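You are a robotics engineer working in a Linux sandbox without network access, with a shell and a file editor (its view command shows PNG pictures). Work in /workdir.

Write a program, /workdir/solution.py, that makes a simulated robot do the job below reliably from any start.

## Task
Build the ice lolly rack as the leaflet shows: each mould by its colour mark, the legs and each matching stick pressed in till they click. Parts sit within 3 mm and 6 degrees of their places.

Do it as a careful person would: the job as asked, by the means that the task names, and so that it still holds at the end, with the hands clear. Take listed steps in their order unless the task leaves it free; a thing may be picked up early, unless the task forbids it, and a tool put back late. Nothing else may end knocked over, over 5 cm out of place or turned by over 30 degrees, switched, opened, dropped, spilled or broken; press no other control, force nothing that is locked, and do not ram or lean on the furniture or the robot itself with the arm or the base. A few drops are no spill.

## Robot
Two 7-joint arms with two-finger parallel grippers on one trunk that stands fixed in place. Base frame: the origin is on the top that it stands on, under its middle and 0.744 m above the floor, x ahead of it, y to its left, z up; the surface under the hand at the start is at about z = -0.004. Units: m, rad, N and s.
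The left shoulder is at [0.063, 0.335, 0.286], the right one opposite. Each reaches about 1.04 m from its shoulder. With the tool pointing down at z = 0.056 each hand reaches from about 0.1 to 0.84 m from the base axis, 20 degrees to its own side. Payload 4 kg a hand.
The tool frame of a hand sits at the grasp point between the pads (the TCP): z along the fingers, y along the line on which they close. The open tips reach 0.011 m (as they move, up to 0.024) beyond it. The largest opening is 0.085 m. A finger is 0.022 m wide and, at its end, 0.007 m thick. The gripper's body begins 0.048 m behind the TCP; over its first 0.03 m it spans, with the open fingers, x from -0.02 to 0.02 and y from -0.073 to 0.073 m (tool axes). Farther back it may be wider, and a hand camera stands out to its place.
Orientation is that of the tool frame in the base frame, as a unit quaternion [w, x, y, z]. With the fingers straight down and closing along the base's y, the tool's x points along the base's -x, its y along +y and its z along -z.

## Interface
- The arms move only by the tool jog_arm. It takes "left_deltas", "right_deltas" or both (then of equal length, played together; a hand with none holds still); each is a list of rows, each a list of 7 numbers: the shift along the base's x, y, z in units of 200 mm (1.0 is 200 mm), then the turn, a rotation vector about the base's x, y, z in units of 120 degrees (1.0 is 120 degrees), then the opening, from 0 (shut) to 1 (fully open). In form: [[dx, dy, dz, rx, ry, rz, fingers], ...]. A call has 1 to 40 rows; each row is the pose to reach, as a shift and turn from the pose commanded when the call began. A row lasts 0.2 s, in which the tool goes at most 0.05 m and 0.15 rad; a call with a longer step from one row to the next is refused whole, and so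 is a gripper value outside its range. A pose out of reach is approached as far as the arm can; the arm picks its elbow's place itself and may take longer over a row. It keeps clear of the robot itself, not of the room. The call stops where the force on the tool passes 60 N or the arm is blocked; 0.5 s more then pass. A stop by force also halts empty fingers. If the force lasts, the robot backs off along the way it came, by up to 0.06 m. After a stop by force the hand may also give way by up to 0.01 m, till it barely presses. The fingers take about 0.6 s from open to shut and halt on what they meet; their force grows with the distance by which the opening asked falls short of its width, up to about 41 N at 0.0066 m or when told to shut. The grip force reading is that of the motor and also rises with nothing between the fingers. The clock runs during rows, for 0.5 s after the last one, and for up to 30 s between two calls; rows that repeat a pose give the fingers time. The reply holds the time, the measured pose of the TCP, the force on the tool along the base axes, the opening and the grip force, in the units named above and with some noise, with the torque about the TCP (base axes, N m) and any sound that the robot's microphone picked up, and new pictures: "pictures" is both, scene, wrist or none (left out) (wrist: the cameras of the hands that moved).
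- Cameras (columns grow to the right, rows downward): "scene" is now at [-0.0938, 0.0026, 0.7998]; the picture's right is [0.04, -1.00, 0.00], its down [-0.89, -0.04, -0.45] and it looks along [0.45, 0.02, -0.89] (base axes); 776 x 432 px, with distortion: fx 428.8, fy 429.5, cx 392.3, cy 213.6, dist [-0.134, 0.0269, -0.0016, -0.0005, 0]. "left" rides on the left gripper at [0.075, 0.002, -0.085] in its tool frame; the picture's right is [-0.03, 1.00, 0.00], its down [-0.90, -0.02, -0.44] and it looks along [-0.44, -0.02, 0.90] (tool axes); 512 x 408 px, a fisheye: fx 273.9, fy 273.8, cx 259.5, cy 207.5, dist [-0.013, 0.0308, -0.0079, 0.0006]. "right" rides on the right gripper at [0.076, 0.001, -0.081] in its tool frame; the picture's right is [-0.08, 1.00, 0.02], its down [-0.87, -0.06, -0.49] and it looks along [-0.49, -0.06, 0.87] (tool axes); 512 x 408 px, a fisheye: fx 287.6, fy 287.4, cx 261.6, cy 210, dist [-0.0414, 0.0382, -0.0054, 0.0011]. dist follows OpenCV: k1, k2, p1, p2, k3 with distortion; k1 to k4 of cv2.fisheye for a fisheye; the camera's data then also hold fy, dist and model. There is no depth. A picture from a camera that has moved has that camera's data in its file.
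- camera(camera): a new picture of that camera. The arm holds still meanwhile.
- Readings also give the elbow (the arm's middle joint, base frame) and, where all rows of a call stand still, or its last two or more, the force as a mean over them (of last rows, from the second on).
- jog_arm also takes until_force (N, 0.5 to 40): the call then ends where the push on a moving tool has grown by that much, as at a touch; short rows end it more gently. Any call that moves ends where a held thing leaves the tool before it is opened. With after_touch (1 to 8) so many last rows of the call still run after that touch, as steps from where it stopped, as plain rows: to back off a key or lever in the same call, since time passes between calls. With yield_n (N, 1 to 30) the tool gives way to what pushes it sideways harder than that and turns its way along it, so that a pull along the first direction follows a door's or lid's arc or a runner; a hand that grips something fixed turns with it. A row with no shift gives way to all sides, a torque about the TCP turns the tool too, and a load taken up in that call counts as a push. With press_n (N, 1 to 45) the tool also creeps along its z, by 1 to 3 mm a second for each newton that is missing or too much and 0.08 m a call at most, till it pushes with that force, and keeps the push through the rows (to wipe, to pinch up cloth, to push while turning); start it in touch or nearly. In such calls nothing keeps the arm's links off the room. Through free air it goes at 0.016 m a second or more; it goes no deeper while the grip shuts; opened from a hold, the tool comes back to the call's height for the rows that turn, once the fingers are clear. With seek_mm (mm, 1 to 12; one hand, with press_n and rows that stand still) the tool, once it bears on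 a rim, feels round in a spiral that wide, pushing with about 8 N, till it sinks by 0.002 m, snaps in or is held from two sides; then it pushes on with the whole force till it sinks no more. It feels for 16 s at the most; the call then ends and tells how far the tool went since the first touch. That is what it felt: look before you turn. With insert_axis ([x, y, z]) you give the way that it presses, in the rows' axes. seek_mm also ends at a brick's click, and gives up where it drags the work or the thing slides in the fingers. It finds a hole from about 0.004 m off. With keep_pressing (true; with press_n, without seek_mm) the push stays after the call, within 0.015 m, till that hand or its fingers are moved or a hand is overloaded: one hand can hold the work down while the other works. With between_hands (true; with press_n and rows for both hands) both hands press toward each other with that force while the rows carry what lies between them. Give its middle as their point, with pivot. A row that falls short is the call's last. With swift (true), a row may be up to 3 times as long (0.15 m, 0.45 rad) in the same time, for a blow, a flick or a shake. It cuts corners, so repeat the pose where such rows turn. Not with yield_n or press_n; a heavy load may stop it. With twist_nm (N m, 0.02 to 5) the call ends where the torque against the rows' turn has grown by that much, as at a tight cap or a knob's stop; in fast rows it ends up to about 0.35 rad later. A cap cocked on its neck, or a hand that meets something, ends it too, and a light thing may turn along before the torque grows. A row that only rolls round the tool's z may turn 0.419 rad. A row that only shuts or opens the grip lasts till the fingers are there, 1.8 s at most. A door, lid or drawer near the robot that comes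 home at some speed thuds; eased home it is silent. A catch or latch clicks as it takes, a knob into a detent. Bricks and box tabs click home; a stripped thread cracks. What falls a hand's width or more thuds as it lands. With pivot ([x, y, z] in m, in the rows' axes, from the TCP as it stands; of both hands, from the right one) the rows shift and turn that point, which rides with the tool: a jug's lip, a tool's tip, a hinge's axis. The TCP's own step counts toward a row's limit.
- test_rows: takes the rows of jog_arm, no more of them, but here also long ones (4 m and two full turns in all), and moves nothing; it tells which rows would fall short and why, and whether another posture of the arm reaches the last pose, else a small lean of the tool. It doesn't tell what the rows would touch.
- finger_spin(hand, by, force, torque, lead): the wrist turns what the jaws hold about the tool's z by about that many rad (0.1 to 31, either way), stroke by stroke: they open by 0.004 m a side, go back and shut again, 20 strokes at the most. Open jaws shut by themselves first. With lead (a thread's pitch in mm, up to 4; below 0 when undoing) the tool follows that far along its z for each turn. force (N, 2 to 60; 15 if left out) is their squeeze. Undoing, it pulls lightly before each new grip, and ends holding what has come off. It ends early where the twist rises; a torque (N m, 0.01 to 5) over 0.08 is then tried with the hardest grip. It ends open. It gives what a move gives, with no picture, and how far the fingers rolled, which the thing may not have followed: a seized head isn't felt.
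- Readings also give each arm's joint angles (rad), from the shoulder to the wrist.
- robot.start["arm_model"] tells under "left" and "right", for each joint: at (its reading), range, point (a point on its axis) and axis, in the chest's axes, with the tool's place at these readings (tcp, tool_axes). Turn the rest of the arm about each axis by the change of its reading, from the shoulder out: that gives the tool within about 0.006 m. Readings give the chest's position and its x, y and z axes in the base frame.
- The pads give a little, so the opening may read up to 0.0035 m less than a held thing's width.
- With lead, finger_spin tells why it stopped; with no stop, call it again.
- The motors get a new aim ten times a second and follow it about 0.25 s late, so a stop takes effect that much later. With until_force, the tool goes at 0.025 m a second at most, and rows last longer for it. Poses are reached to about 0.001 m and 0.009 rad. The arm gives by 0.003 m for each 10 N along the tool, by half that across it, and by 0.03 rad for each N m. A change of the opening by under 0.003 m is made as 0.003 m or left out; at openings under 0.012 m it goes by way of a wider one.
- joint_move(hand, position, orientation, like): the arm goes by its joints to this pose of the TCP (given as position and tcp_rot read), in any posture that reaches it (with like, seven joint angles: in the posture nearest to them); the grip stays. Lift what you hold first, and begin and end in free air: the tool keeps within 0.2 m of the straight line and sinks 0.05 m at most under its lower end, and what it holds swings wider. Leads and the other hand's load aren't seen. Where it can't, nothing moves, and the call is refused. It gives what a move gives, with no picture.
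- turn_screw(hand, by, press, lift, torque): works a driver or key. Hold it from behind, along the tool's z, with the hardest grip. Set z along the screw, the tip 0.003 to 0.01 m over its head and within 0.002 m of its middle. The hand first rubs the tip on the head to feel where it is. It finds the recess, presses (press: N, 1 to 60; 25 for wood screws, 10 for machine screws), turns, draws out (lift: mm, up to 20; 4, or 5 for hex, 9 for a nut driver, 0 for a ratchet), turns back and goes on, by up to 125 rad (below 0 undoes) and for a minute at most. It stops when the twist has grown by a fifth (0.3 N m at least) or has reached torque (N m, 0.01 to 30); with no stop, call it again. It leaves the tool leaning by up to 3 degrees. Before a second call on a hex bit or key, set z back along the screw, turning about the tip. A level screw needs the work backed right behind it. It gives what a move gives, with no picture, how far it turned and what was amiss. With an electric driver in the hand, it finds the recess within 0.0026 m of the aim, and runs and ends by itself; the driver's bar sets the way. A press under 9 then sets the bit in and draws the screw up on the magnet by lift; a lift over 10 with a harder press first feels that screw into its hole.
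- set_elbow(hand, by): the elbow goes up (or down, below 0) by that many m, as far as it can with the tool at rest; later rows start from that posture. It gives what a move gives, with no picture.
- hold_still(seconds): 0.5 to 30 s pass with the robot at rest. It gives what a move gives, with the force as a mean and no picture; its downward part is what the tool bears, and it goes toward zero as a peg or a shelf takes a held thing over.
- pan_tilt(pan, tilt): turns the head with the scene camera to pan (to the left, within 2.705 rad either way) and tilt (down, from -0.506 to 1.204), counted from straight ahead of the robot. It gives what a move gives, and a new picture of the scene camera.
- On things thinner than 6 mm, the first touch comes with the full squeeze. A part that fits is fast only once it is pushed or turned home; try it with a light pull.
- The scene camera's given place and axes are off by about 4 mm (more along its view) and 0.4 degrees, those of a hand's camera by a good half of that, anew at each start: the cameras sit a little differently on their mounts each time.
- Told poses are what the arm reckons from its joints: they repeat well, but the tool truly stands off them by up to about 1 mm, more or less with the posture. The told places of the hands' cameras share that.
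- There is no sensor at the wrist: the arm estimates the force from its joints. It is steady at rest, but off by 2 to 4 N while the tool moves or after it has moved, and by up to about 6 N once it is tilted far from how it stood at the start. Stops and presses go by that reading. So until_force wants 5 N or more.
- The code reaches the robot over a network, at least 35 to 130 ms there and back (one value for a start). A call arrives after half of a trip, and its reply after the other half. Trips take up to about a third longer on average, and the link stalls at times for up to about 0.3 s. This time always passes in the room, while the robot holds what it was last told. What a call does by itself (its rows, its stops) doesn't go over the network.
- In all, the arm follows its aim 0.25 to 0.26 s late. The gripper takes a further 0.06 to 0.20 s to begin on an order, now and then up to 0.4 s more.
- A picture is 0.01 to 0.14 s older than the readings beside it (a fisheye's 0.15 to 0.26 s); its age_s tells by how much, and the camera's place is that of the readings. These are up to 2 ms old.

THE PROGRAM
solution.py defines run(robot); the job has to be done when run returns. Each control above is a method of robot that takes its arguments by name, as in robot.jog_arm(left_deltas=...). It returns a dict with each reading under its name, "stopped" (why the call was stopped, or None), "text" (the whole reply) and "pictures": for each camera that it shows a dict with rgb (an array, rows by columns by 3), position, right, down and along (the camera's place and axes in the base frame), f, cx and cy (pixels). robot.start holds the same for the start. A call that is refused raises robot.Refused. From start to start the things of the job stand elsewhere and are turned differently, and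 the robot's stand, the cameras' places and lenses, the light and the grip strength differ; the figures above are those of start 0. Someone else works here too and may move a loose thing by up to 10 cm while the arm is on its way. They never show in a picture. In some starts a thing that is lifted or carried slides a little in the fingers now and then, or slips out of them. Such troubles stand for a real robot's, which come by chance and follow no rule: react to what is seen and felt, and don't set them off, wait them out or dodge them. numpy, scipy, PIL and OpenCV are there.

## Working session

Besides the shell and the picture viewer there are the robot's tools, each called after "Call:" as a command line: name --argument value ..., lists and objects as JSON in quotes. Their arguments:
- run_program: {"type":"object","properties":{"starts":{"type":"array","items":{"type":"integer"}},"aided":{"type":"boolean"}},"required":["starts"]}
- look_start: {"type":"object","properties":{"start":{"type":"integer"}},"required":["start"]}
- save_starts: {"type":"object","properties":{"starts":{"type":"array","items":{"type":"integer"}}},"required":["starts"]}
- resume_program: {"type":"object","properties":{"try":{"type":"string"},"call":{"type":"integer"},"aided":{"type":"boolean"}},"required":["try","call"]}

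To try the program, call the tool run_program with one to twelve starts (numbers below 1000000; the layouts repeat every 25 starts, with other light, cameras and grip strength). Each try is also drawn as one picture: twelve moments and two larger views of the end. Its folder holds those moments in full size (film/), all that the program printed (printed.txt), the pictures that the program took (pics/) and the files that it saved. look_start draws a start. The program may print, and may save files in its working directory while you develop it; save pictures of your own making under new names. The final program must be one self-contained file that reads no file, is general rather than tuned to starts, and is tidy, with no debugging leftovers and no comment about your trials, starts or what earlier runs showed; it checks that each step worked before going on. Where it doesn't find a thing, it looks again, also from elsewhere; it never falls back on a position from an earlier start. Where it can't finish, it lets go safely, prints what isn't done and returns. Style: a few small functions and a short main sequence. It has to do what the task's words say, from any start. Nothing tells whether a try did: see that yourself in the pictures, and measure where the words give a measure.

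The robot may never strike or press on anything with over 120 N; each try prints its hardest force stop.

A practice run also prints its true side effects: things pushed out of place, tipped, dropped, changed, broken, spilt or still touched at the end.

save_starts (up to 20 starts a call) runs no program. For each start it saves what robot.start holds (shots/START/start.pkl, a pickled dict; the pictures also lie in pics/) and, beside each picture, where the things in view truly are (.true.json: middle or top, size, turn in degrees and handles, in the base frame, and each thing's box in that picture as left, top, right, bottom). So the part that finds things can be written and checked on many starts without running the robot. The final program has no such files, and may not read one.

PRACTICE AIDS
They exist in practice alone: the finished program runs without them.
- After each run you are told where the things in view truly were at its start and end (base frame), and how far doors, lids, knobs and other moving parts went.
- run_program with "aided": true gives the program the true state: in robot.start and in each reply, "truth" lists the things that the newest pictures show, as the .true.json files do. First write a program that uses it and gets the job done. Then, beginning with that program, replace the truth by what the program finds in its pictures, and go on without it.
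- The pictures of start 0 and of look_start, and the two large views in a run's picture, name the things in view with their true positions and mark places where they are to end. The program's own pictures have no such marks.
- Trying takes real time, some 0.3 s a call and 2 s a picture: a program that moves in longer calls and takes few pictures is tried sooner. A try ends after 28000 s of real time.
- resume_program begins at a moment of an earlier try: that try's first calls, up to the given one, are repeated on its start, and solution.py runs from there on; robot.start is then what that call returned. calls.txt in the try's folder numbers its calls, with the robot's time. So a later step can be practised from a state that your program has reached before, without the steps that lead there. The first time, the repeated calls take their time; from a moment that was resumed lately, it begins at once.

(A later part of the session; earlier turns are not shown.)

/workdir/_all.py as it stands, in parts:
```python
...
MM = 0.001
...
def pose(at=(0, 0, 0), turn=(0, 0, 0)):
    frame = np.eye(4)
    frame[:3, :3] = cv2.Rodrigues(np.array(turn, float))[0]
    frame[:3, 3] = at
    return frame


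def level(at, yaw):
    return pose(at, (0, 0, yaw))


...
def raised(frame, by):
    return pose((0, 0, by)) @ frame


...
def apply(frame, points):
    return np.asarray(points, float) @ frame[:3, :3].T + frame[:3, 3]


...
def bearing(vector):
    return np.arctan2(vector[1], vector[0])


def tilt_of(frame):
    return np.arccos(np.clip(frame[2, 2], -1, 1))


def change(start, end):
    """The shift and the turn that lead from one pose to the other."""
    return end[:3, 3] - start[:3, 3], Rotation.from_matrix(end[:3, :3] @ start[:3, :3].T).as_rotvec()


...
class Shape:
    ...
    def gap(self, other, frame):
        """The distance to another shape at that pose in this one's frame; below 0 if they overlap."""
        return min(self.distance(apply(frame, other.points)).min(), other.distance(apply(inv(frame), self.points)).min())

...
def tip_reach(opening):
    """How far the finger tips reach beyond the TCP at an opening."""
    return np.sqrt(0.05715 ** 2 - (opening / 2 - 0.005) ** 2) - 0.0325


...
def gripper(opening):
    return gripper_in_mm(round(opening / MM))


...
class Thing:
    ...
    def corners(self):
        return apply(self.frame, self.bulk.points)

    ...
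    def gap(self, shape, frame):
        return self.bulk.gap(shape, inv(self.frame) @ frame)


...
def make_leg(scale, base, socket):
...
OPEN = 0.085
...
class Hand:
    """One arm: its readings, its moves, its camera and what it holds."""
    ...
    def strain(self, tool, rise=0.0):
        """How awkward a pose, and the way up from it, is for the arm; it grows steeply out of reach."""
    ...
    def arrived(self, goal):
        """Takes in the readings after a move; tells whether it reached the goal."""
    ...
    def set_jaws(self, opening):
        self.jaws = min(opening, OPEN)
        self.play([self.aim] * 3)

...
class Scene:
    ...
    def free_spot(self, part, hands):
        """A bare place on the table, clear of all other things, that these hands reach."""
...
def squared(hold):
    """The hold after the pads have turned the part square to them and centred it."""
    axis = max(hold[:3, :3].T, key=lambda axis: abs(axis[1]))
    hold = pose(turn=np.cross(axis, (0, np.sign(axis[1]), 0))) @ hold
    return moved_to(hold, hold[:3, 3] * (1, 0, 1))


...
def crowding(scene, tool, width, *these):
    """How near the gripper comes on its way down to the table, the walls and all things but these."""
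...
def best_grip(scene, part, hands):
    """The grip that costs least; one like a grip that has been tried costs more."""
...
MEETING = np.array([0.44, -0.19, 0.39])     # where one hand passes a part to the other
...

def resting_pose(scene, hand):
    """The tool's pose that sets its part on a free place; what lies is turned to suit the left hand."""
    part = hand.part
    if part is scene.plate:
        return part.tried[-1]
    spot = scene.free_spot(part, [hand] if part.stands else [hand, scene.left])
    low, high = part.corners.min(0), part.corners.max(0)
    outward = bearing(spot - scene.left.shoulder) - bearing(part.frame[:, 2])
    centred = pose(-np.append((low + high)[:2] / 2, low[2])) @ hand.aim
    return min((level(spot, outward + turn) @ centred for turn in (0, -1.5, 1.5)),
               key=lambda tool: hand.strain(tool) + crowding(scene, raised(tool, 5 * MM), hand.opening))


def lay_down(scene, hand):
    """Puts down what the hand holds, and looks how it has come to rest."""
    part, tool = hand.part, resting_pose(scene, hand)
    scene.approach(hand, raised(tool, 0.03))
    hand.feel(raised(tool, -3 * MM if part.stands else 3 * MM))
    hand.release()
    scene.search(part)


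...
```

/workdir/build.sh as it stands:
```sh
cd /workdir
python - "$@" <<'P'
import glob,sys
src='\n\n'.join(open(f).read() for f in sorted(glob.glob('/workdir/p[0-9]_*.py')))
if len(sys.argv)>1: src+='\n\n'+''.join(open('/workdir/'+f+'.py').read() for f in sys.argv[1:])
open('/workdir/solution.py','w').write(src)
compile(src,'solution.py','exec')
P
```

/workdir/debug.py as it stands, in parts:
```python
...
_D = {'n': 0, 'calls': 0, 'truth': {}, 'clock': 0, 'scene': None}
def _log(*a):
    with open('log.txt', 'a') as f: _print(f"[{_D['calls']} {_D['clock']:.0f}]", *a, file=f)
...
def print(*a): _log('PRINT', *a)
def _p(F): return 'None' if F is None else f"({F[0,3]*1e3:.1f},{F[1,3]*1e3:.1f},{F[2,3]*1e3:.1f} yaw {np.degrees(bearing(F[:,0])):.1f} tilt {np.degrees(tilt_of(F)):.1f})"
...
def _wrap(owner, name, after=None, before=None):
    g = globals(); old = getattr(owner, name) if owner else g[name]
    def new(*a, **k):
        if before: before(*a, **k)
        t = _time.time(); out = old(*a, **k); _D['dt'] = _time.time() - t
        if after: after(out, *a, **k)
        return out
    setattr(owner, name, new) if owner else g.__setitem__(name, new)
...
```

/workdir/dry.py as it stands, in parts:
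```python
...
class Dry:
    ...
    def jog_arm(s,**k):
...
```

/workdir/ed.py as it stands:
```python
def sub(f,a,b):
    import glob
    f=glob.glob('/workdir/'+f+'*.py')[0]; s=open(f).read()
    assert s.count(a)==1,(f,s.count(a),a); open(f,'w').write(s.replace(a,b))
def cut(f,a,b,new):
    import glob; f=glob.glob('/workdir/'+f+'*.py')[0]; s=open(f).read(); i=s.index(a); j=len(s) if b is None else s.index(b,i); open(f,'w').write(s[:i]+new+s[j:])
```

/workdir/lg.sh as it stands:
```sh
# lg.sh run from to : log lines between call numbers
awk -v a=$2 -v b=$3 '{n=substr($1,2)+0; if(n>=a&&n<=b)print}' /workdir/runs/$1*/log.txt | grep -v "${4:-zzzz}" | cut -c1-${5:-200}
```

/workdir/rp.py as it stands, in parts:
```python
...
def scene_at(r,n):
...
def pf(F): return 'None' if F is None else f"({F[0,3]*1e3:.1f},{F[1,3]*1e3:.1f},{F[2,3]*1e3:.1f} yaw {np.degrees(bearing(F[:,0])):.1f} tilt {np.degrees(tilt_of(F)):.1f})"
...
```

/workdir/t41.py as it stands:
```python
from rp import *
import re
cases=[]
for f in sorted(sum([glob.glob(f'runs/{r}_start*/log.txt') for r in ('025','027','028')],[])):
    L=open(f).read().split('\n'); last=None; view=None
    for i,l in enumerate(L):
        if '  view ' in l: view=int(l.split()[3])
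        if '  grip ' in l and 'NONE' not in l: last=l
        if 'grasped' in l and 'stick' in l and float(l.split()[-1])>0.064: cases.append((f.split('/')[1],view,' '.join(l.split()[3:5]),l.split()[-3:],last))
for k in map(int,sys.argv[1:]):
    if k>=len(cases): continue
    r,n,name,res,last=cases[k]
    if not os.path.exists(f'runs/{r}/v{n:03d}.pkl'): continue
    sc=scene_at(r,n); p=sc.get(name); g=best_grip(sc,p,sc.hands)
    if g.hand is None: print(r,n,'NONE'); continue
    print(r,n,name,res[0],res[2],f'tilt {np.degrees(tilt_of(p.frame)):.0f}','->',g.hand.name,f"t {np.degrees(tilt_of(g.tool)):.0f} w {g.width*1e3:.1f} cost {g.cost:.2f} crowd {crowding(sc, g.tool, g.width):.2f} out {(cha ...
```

```bash
cd /workdir; sh lg.sh 028_start300 200 220 'recognise' 220; grep -c ELBOW runs/02[5-9]_start*/log.txt | grep -v ":0"; grep -h "slipped" runs/02[1-8]_start*/log.txt | wc -l; grep -B3 "slipped" runs/02[5-8]_start*/log.txt | cut -c6-260 | grep -v "^$" | head -50
```

```text
[203 434]   view 33 right (389.8,-516.6,309.9 yaw -23.0 tilt 180.0)
[207 441]   view 34 right (333.5,-436.9,310.5 yaw 91.6 tilt 179.7)
[207 441]   grip leg right (282.9,-459.5,21.9 yaw 37.3 tilt 142.2) w 48.9 cost 5.44 crowd 0.08 out [0. 0.] 0 carry at [ 35. -19.   0.] 1.5s
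[212 464]    right {'until_force': 8} pos [0.283, -0.4597, 0.0395] F [-0.1, 1.7, -1.6] open 0.0592 heard None None
[212 464]    ELBOW [0.0412, -0.6308, 0.5801] [ 0.3449 -0.0771 -0.0048]
[213 466]    right {'until_force': 6} pos [0.2831, -0.4593, 0.0358] F [0.9, 1.0, 0.9] open 0.0592 heard None TOUCH
[213 466]    ELBOW [0.009, -0.644, 0.5609] [ 0.3449 -0.0771 -0.0048]
[214 468]    right {'until_force': 6} pos [0.2826, -0.4588, 0.0356] F [1.3, 1.0, 1.7] open 0.0592 heard None TOUCH
[214 468]    ELBOW [0.0087, -0.645, 0.56] [ 0.3449 -0.0771 -0.0048]
[214 468]   feel left 13.7
[214 468] PRINT something is in the way to the leg; trying again
[215 470] BUILD_IN leg
[215 470]   grip leg right (282.9,-459.5,21.9 yaw -142.7 tilt 142.2) w 48.9 cost 5.52 crowd 0.08 out [0. 0.] 0 carry at [ 35. -19.   0.] 1.4s
[218 481]    joint_move right [-1.923, -0.115, -1.405, 1.892, -0.115, 1.269, -0.262] -> [-0.396, -0.035, -0.03, 1.92, -0.007, 1.255, -0.447] [-0.1 -0.3 -0.1] None
[220 483]   view 35 right (326.6,-427.9,210.9 yaw -46.7 tilt 179.9)
runs/028_start300/log.txt:3
14
025_start114/log.txt-[865 1767]    left {'until_force': 10} pos [0.5016, 0.0704, 0.0532] F [-1.5, 0.4, -0.9] open 0.0144 heard None None
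025_start114/log.txt-[867 1770] HAND_OVER
025_start114/log.txt-[870 1776]    left {} pos [0.4398, 0.0066, 0.3131] F [-0.8, 0.5, 0.4] open 0.0 heard thud the held thing left the tool
025_start114/log.txt:[870 1776] PRINT the orange stick slipped out of the fingers; trying again
025_start206/log.txt-[100 210]   feel left 0.3
025_start206/log.txt-[101 211]   grasped leg 0.0064 expected 0.0064
025_start206/log.txt-[102 213]    left {} pos [0.2407, 0.3743, 0.1514] F [-2.4, -2.4, 0.3] open 0.0 heard None the held thing left the tool
025_start206/log.txt:[102 213] PRINT the leg slipped out of the fingers; trying again
025_start206/log.txt-[388 774]   grasped pink mould 0.0271 expected 0.0277
025_start206/log.txt-[390 777] LINE_UP right
025_start206/log.txt-[391 779]    right {} pos [0.4033, -0.0435, 0.3003] F [0.4, 0.5, -0.7] open 0.0 heard thud the held thing left the tool
025_start206/log.txt:[391 779] PRINT the pink mould slipped out of the fingers; trying again
025_start219/log.txt-[144 290]   grasped leg 0.0064 expected 0.0064
025_start219/log.txt-[146 293] LINE_UP left
025_start219/log.txt-[149 300]    left {} pos [0.3113, 0.1975, 0.2999] F [-0.5, 0.5, -1.1] open 0.0 heard thud the held thing left the tool
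025_start219/log.txt:[149 300] PRINT the leg slipped out of the fingers; trying again
026_start220/log.txt-[253 512]   feel left 0.9
026_start220/log.txt-[254 513]   grasped plate 0.0058 expected 0.0058
026_start220/log.txt-[255 515]    right {} pos [0.0861, -0.5535, 0.1165] F [0.7, -0.3, 0.3] open 0.0 heard None the held thing left the tool
026_start220/log.txt:[255 515] PRINT the plate slipped out of the fingers; trying again
027_start203/log.txt-[284 574]   fit line_up purple mould sup 0.65 seen 33 moved [0.  0.1 0.6] [ 0. -0. -0.] err [0.1 0.2 1. ] dyaw -0.1 truetilt 0 age 0
027_start203/log.txt-[284 574]   fit line_up plate sup 0.83 seen 416 moved [ 0.1 -0.3  0. ] [ 0. -0.  0.] err [ 0.4 -0.   1.5] dyaw -0.1 truetilt 0 age 0
027_start203/log.txt-[286 579]    right {'until_force': 8} pos [0.4106, 0.1104, 0.1391] F [0.5, 2.5, 0.2] open 0.0 heard None the held thing left the tool
027_start203/log.txt:[286 579] PRINT the purple mould slipped out of the fingers; trying again
027_start205/log.txt-[95 199]   feel left 0.2
027_start205/log.txt-[96 201]   grasped leg 0.0064 expected 0.0065
027_start205/log.txt-[97 202]    left {} pos [0.2868, 0.1061, 0.1519] F [-0.6, 0.8, 0.0] open 0.0 heard None the held thing left the tool
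027_start205/log.txt:[97 202] PRINT the leg slipped out of the fingers; trying again
027_start205/log.txt-[207 436]   grasped orange stick 0.0148 expected 0.0151
027_start205/log.txt-[208 438]    left {'until_force': 10} pos [0.5076, -0.0635, 0.0411] F [-0.7, 0.2, 0.4] open 0.0148 heard None None
027_start205/log.txt-[210 441]    left {} pos [0.5077, -0.0633, 0.3008] F [0.4, 1.6, 0.1] open 0.0 heard thud the held thing left the tool
027_start205/log.txt:[210 441] PRINT the orange stick slipped out of the fingers; trying again
027_start205/log.txt-[300 612]   feel left 0.3
027_start205/log.txt-[301 613]   grasped blue mould 0.0277 expected 0.028
027_start205/log.txt-[302 615]    right {} pos [0.4643, -0.5217, 0.1714] F [-0.2, 0.8, 0.1] open 0.0 heard None the held thing left the tool
027_start205/log.txt:[302 615] PRINT the blue mould slipped out of the fingers; trying again
028_start300/log.txt-[182 393]   grasped leg 0.0063 expected 0.0064
028_start300/log.txt-[184 396]   grip plate left (238.1,-270.7,42.5 yaw -76.9 tilt 176.7) w 6.4 cost 0.80 crowd 0.17 out [0. 0.] 0 seat at [ 0. -0.  4.] 0.0s
028_start300/log.txt-[186 402]    right {} pos [0.3305, -0.4969, 0.3298] F [-0.4, -0.1, -0.2] open 0.0 heard thud the held thing left the tool
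028_start300/log.txt:[186 402] PRINT the leg slipped out of the fingers; trying again
028_start306/log.txt-[821 1690]   grasped yellow stick 0.0147 expected 0.015
028_start306/log.txt-[822 1692]    left {'until_force': 10} pos [0.4353, 0.7235, 0.052] F [-1.8, 2.2, 1.6] open 0.0147 heard None None
028_start306/log.txt-[823 1694]    left {} pos [0.4349, 0.7239, 0.122] F [-0.7, 1.8, 1.4] open 0.0 heard None the held thing left the tool
028_start306/log.txt:[823 1694] PRINT the yellow stick slipped out of the fingers; trying again
028_start321/log.txt-[467 924]   fit line_up green mould sup 0.59 seen 36 moved [-0.3  0.1  1.2] [-0. -0.  0.] err [-0.1 -0.  -0.5] dyaw 0.8 truetilt 1 age 0
028_start321/log.txt-[467 924]   fit line_up plate sup 0.82 seen 194 moved [ 0.1 -0.   0. ] [ 0. -0.  0.] err [ 0.3  0.1 -0.8] dyaw -0.1 truetilt 0 age 0
028_start321/log.txt-[469 930]    right {'until_force': 8} pos [0.3504, -0.259, 0.1354] F [2.6, -0.6, -1.6] open 0.0 heard None the held thing left the tool
028_start321/log.txt:[469 930] PRINT the green mould slipped out of the fingers; trying again
028_start323/log.txt-[178 369]   feel left 0.8
028_start323/log.txt-[179 370]   grasped leg 0.0061 expected 0.006
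```

```bash
cd /workdir && cat > e12.py <<'E'
from ed import sub, cut
cut('p7','def resting_pose','def lay_down','''def resting_pose(scene, hand):
    """The tool's pose that sets its part on a free place; what does not stand is to lie flat and suit the left hand."""
    part = hand.part
    if part is scene.plate:
        return part.tried[-1]
    on_end = not part.stands and np.ptp(part.corners[:, 2]) > 0.075
    tool = hand.aim @ pose(turn=(0.35 * on_end, 0, 0))
    laid = replace(part, frame=tool @ hand.hold)
    spot = scene.free_spot(part, [hand] if part.stands else [hand, scene.left])
    low, high = laid.corners.min(0), laid.corners.max(0)
    outward = bearing(spot - scene.left.shoulder) - bearing(laid.frame[:, 2])
    centred = pose(-np.append((low + high)[:2] / 2, low[2])) @ tool
    return min((level(spot, outward + turn) @ centred for turn in (0, -1.5, 1.5)),
               key=lambda tool: hand.strain(tool) + crowding(scene, raised(tool, 5 * MM), hand.opening))


''')
E
python e12.py
cat > xf.py <<'E'
# ======== practice only: opens the fingers on purpose to rehearse the recovery
_F = dict(due=None, count={}, rng=None)
def _arm_fault(o, part, g):
    sc = _D['scene']
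    if _F['rng'] is None:
        _F['rng'] = rng = np.random.default_rng(int(abs(sc.middle[0] * 1e8)))
        _F['victims'] = _victims(sc, rng); _log('VICTIMS', [p.name for p in _F['victims']])
    if part in _F['victims'] and g.purpose == 'seat':
        _F['due'] = (part, _D['clock'] + _F['rng'].uniform(*_DELAY))
_wrap(None, 'grasp', _arm_fault)
_play = Hand.play
def _faulty(self, frames, **options):
    if _F['due'] and self.part is _F['due'][0] and not options.get('press_n') and not options.get('pictures') and not self.clicked and self.jaws == 0:
        k = int((_F['due'][1] - _D['clock']) / 0.2)
        if k < len(frames):
            part, k = self.part, max(k, 1)
            _F['due'] = None; _F['victims'].remove(part)
            frames = list(frames[:min(k + 3, 34)]); frames += [frames[-1]] * 6
            rows = [np.hstack([s / 0.2, t / np.radians(120), (self.opening + 0.008) / OPEN * (j >= min(k, 31))]).tolist() for j, (s, t) in enumerate(change(self.aim, f) for f in frames)]
            self.part = None
            self.reply = self.robot.jog_arm(**{self.name + '_deltas': rows}, **options); self.aim = self.tool
            self.set_jaws(self.opening + 0.008); self.set_jaws(0)
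            self.part = part; _log('FAULT', part.name, _p(self.tool), self.opening)
            return self.arrived(self.aim)
    return _play(self, frames, **options)
Hand.play = _faulty
E
cat > xl.py <<'E'
_DELAY = (1.0, 11)
def _victims(sc, rng): return list(sc.legs)
_build_in = build_in
def build_in(scene, part):
    if part is scene.plate: raise KeyboardInterrupt
    _build_in(scene, part)
_run0 = _run
def _run(robot):
    try: _run0(robot)
    except KeyboardInterrupt: _log('LEGS DONE')
E
cat > t42.py <<'E'
from rp import *
sc=scene_at('028_start301',18)
leg=sc.legs[0]
for s in (0.92,1.0,1.06,1.08):
  for yaw in (0,1.5,3.1):
    leg=make_leg(s,sc.base,114); sc.things[3]=sc.legs[0]=leg
    spot=sc.free_spot(leg,[sc.left]); leg.frame=level(spot+(0,0,.003),yaw)@pose(turn=(np.pi/2,0,0))@pose((0,0,.04))
    g=best_grip(sc,leg,sc.hands)
    if g.hand is None: print(s,yaw,'NONE'); continue
    print(s,yaw,spot,g.hand.name,g.purpose,f"t {np.degrees(tilt_of(g.tool)):.0f} w {g.width*1e3:.1f} cost {g.cost:.2f} crowd {crowding(sc, g.tool, g.width):.2f} at {(apply(inv(leg.frame) @ g.tool, (0, 0, tip_reach(g.width))) * 1e3).round(1)}")
    left=sc.left; hold=squared(inv(g.tool)@leg.frame); outward, upright = bearing(MEETING - left.shoulder), inv(hold)
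    offered = level(MEETING, outward) @ pose(turn=(0.25, 0, 0)) @ level((0, 0, 0), -bearing(upright[:, 2])) @ upright
    leg.frame=offered@hold; r=best_grip(sc,leg,[sc.right])
    print('   right',r.purpose,round(r.cost,2),'gap between hands',[round(gripper(g.width).gap(gripper(w),inv(offered)@raised(r.tool,z))*1e3,1) for w,z in ((.006,0),(.016,0),(.016,.02),(.085,.05),(.085,.07))],pf(inv(leg.frame)@r.tool))
E
python t42.py
```

```text
0.92 0 [ 0.546   0.6438 -0.0025] left pass t 180 w 69.9 cost 3.21 crowd 0.32 at [-0.  -1.3 14. ]
   right seat 0.05 gap between hands [np.float64(-7.0), np.float64(-7.0), np.float64(10.1), np.float64(4.3), np.float64(19.8)] (-0.0,-0.0,-3.4 yaw 0.0 tilt 180.0)
0.92 1.5 [ 0.546   0.6438 -0.0025] left carry t 180 w 80.0 cost 4.18 crowd 0.51 at [  4.   -1.3 -40. ]
   right seat 0.05 gap between hands [np.float64(-18.9), np.float64(-18.9), np.float64(-19.5), np.float64(-9.2), np.float64(-9.3)] (0.0,0.0,-3.4 yaw 0.0 tilt 180.0)
0.92 3.1 [ 0.546   0.6438 -0.0025] left pass t 180 w 69.9 cost 3.09 crowd 0.32 at [ 0.  -1.3 14. ]
   right seat 0.05 gap between hands [np.float64(-7.0), np.float64(-7.0), np.float64(10.1), np.float64(4.3), np.float64(19.8)] (-0.0,-0.0,-3.4 yaw 0.0 tilt 180.0)
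1.0 0 [ 0.546   0.6438 -0.0025] left pass t 180 w 76.0 cost 3.10 crowd 0.32 at [-0.  -1.5 14. ]
   right seat 0.05 gap between hands [np.float64(-7.0), np.float64(-7.0), np.float64(12.3), np.float64(4.0), np.float64(18.2)] (-0.0,0.0,-3.4 yaw 0.0 tilt 180.0)
1.0 1.5 [ 0.546   0.6438 -0.0025] left pass t 167 w 76.0 cost 4.27 crowd 1.13 at [-0.   0.9 14. ]
   right seat 0.05 gap between hands [np.float64(4.9), np.float64(4.7), np.float64(13.1), np.float64(12.0), np.float64(27.6)] (-0.0,0.0,-3.4 yaw 0.0 tilt 180.0)
1.0 3.1 [ 0.546   0.6438 -0.0025] left pass t 180 w 76.0 cost 2.98 crowd 0.32 at [ 0.  -1.5 14. ]
   right seat 0.05 gap between hands [np.float64(-7.0), np.float64(-7.0), np.float64(12.3), np.float64(4.0), np.float64(18.2)] (-0.0,0.0,-3.4 yaw 0.0 tilt 180.0)
1.06 0 [ 0.546   0.6438 -0.0025] left pass t 180 w 80.6 cost 3.28 crowd 0.62 at [-0.  -1.7 14. ]
   right seat 0.05 gap between hands [np.float64(-7.0), np.float64(-7.0), np.float64(10.4), np.float64(4.0), np.float64(16.3)] (-0.0,-0.0,-3.4 yaw 0.0 tilt 180.0)
1.06 1.5 [ 0.546   0.6438 -0.0025] left pass t 167 w 80.6 cost 4.30 crowd 1.28 at [-0.   0.7 14. ]
   right seat 0.05 gap between hands [np.float64(4.9), np.float64(4.8), np.float64(15.6), np.float64(12.0), np.float64(26.2)] (-0.0,-0.0,-3.4 yaw 0.0 tilt 180.0)
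1.06 3.1 [ 0.546   0.6438 -0.0025] left pass t 180 w 80.6 cost 3.16 crowd 0.62 at [ 0.  -1.7 14. ]
   right seat 0.05 gap between hands [np.float64(-7.0), np.float64(-7.0), np.float64(10.4), np.float64(4.0), np.float64(16.3)] (-0.0,-0.0,-3.4 yaw 0.0 tilt 180.0)
1.08 0 [ 0.546   0.6438 -0.0025] left pass t 180 w 82.1 cost 3.63 crowd 1.00 at [-0.  -1.7 14. ]
   right seat 0.05 gap between hands [np.float64(-7.0), np.float64(-6.9), np.float64(9.8), np.float64(3.7), np.float64(15.6)] (-0.0,-0.0,-3.4 yaw 0.0 tilt 180.0)
1.08 1.5 [ 0.546   0.6438 -0.0025] left pass t 167 w 82.1 cost 4.53 crowd 1.53 at [-0.   0.7 14. ]
   right seat 0.05 gap between hands [np.float64(4.6), np.float64(4.8), np.float64(16.1), np.float64(11.8), np.float64(26.0)] (-0.0,-0.0,-3.4 yaw 0.0 tilt 180.0)
1.08 3.1 [ 0.546   0.6438 -0.0025] left pass t 180 w 82.1 cost 3.52 crowd 1.00 at [ 0.  -1.7 14. ]
   right seat 0.05 gap between hands [np.float64(-7.0), np.float64(-6.9), np.float64(9.8), np.float64(3.7), np.float64(15.6)] (-0.0,-0.0,-3.4 yaw 0.0 tilt 180.0)
```

```bash
cd /workdir; sh build.sh debug xf xl && python -c "import solution"
```

```text
(no output)
```

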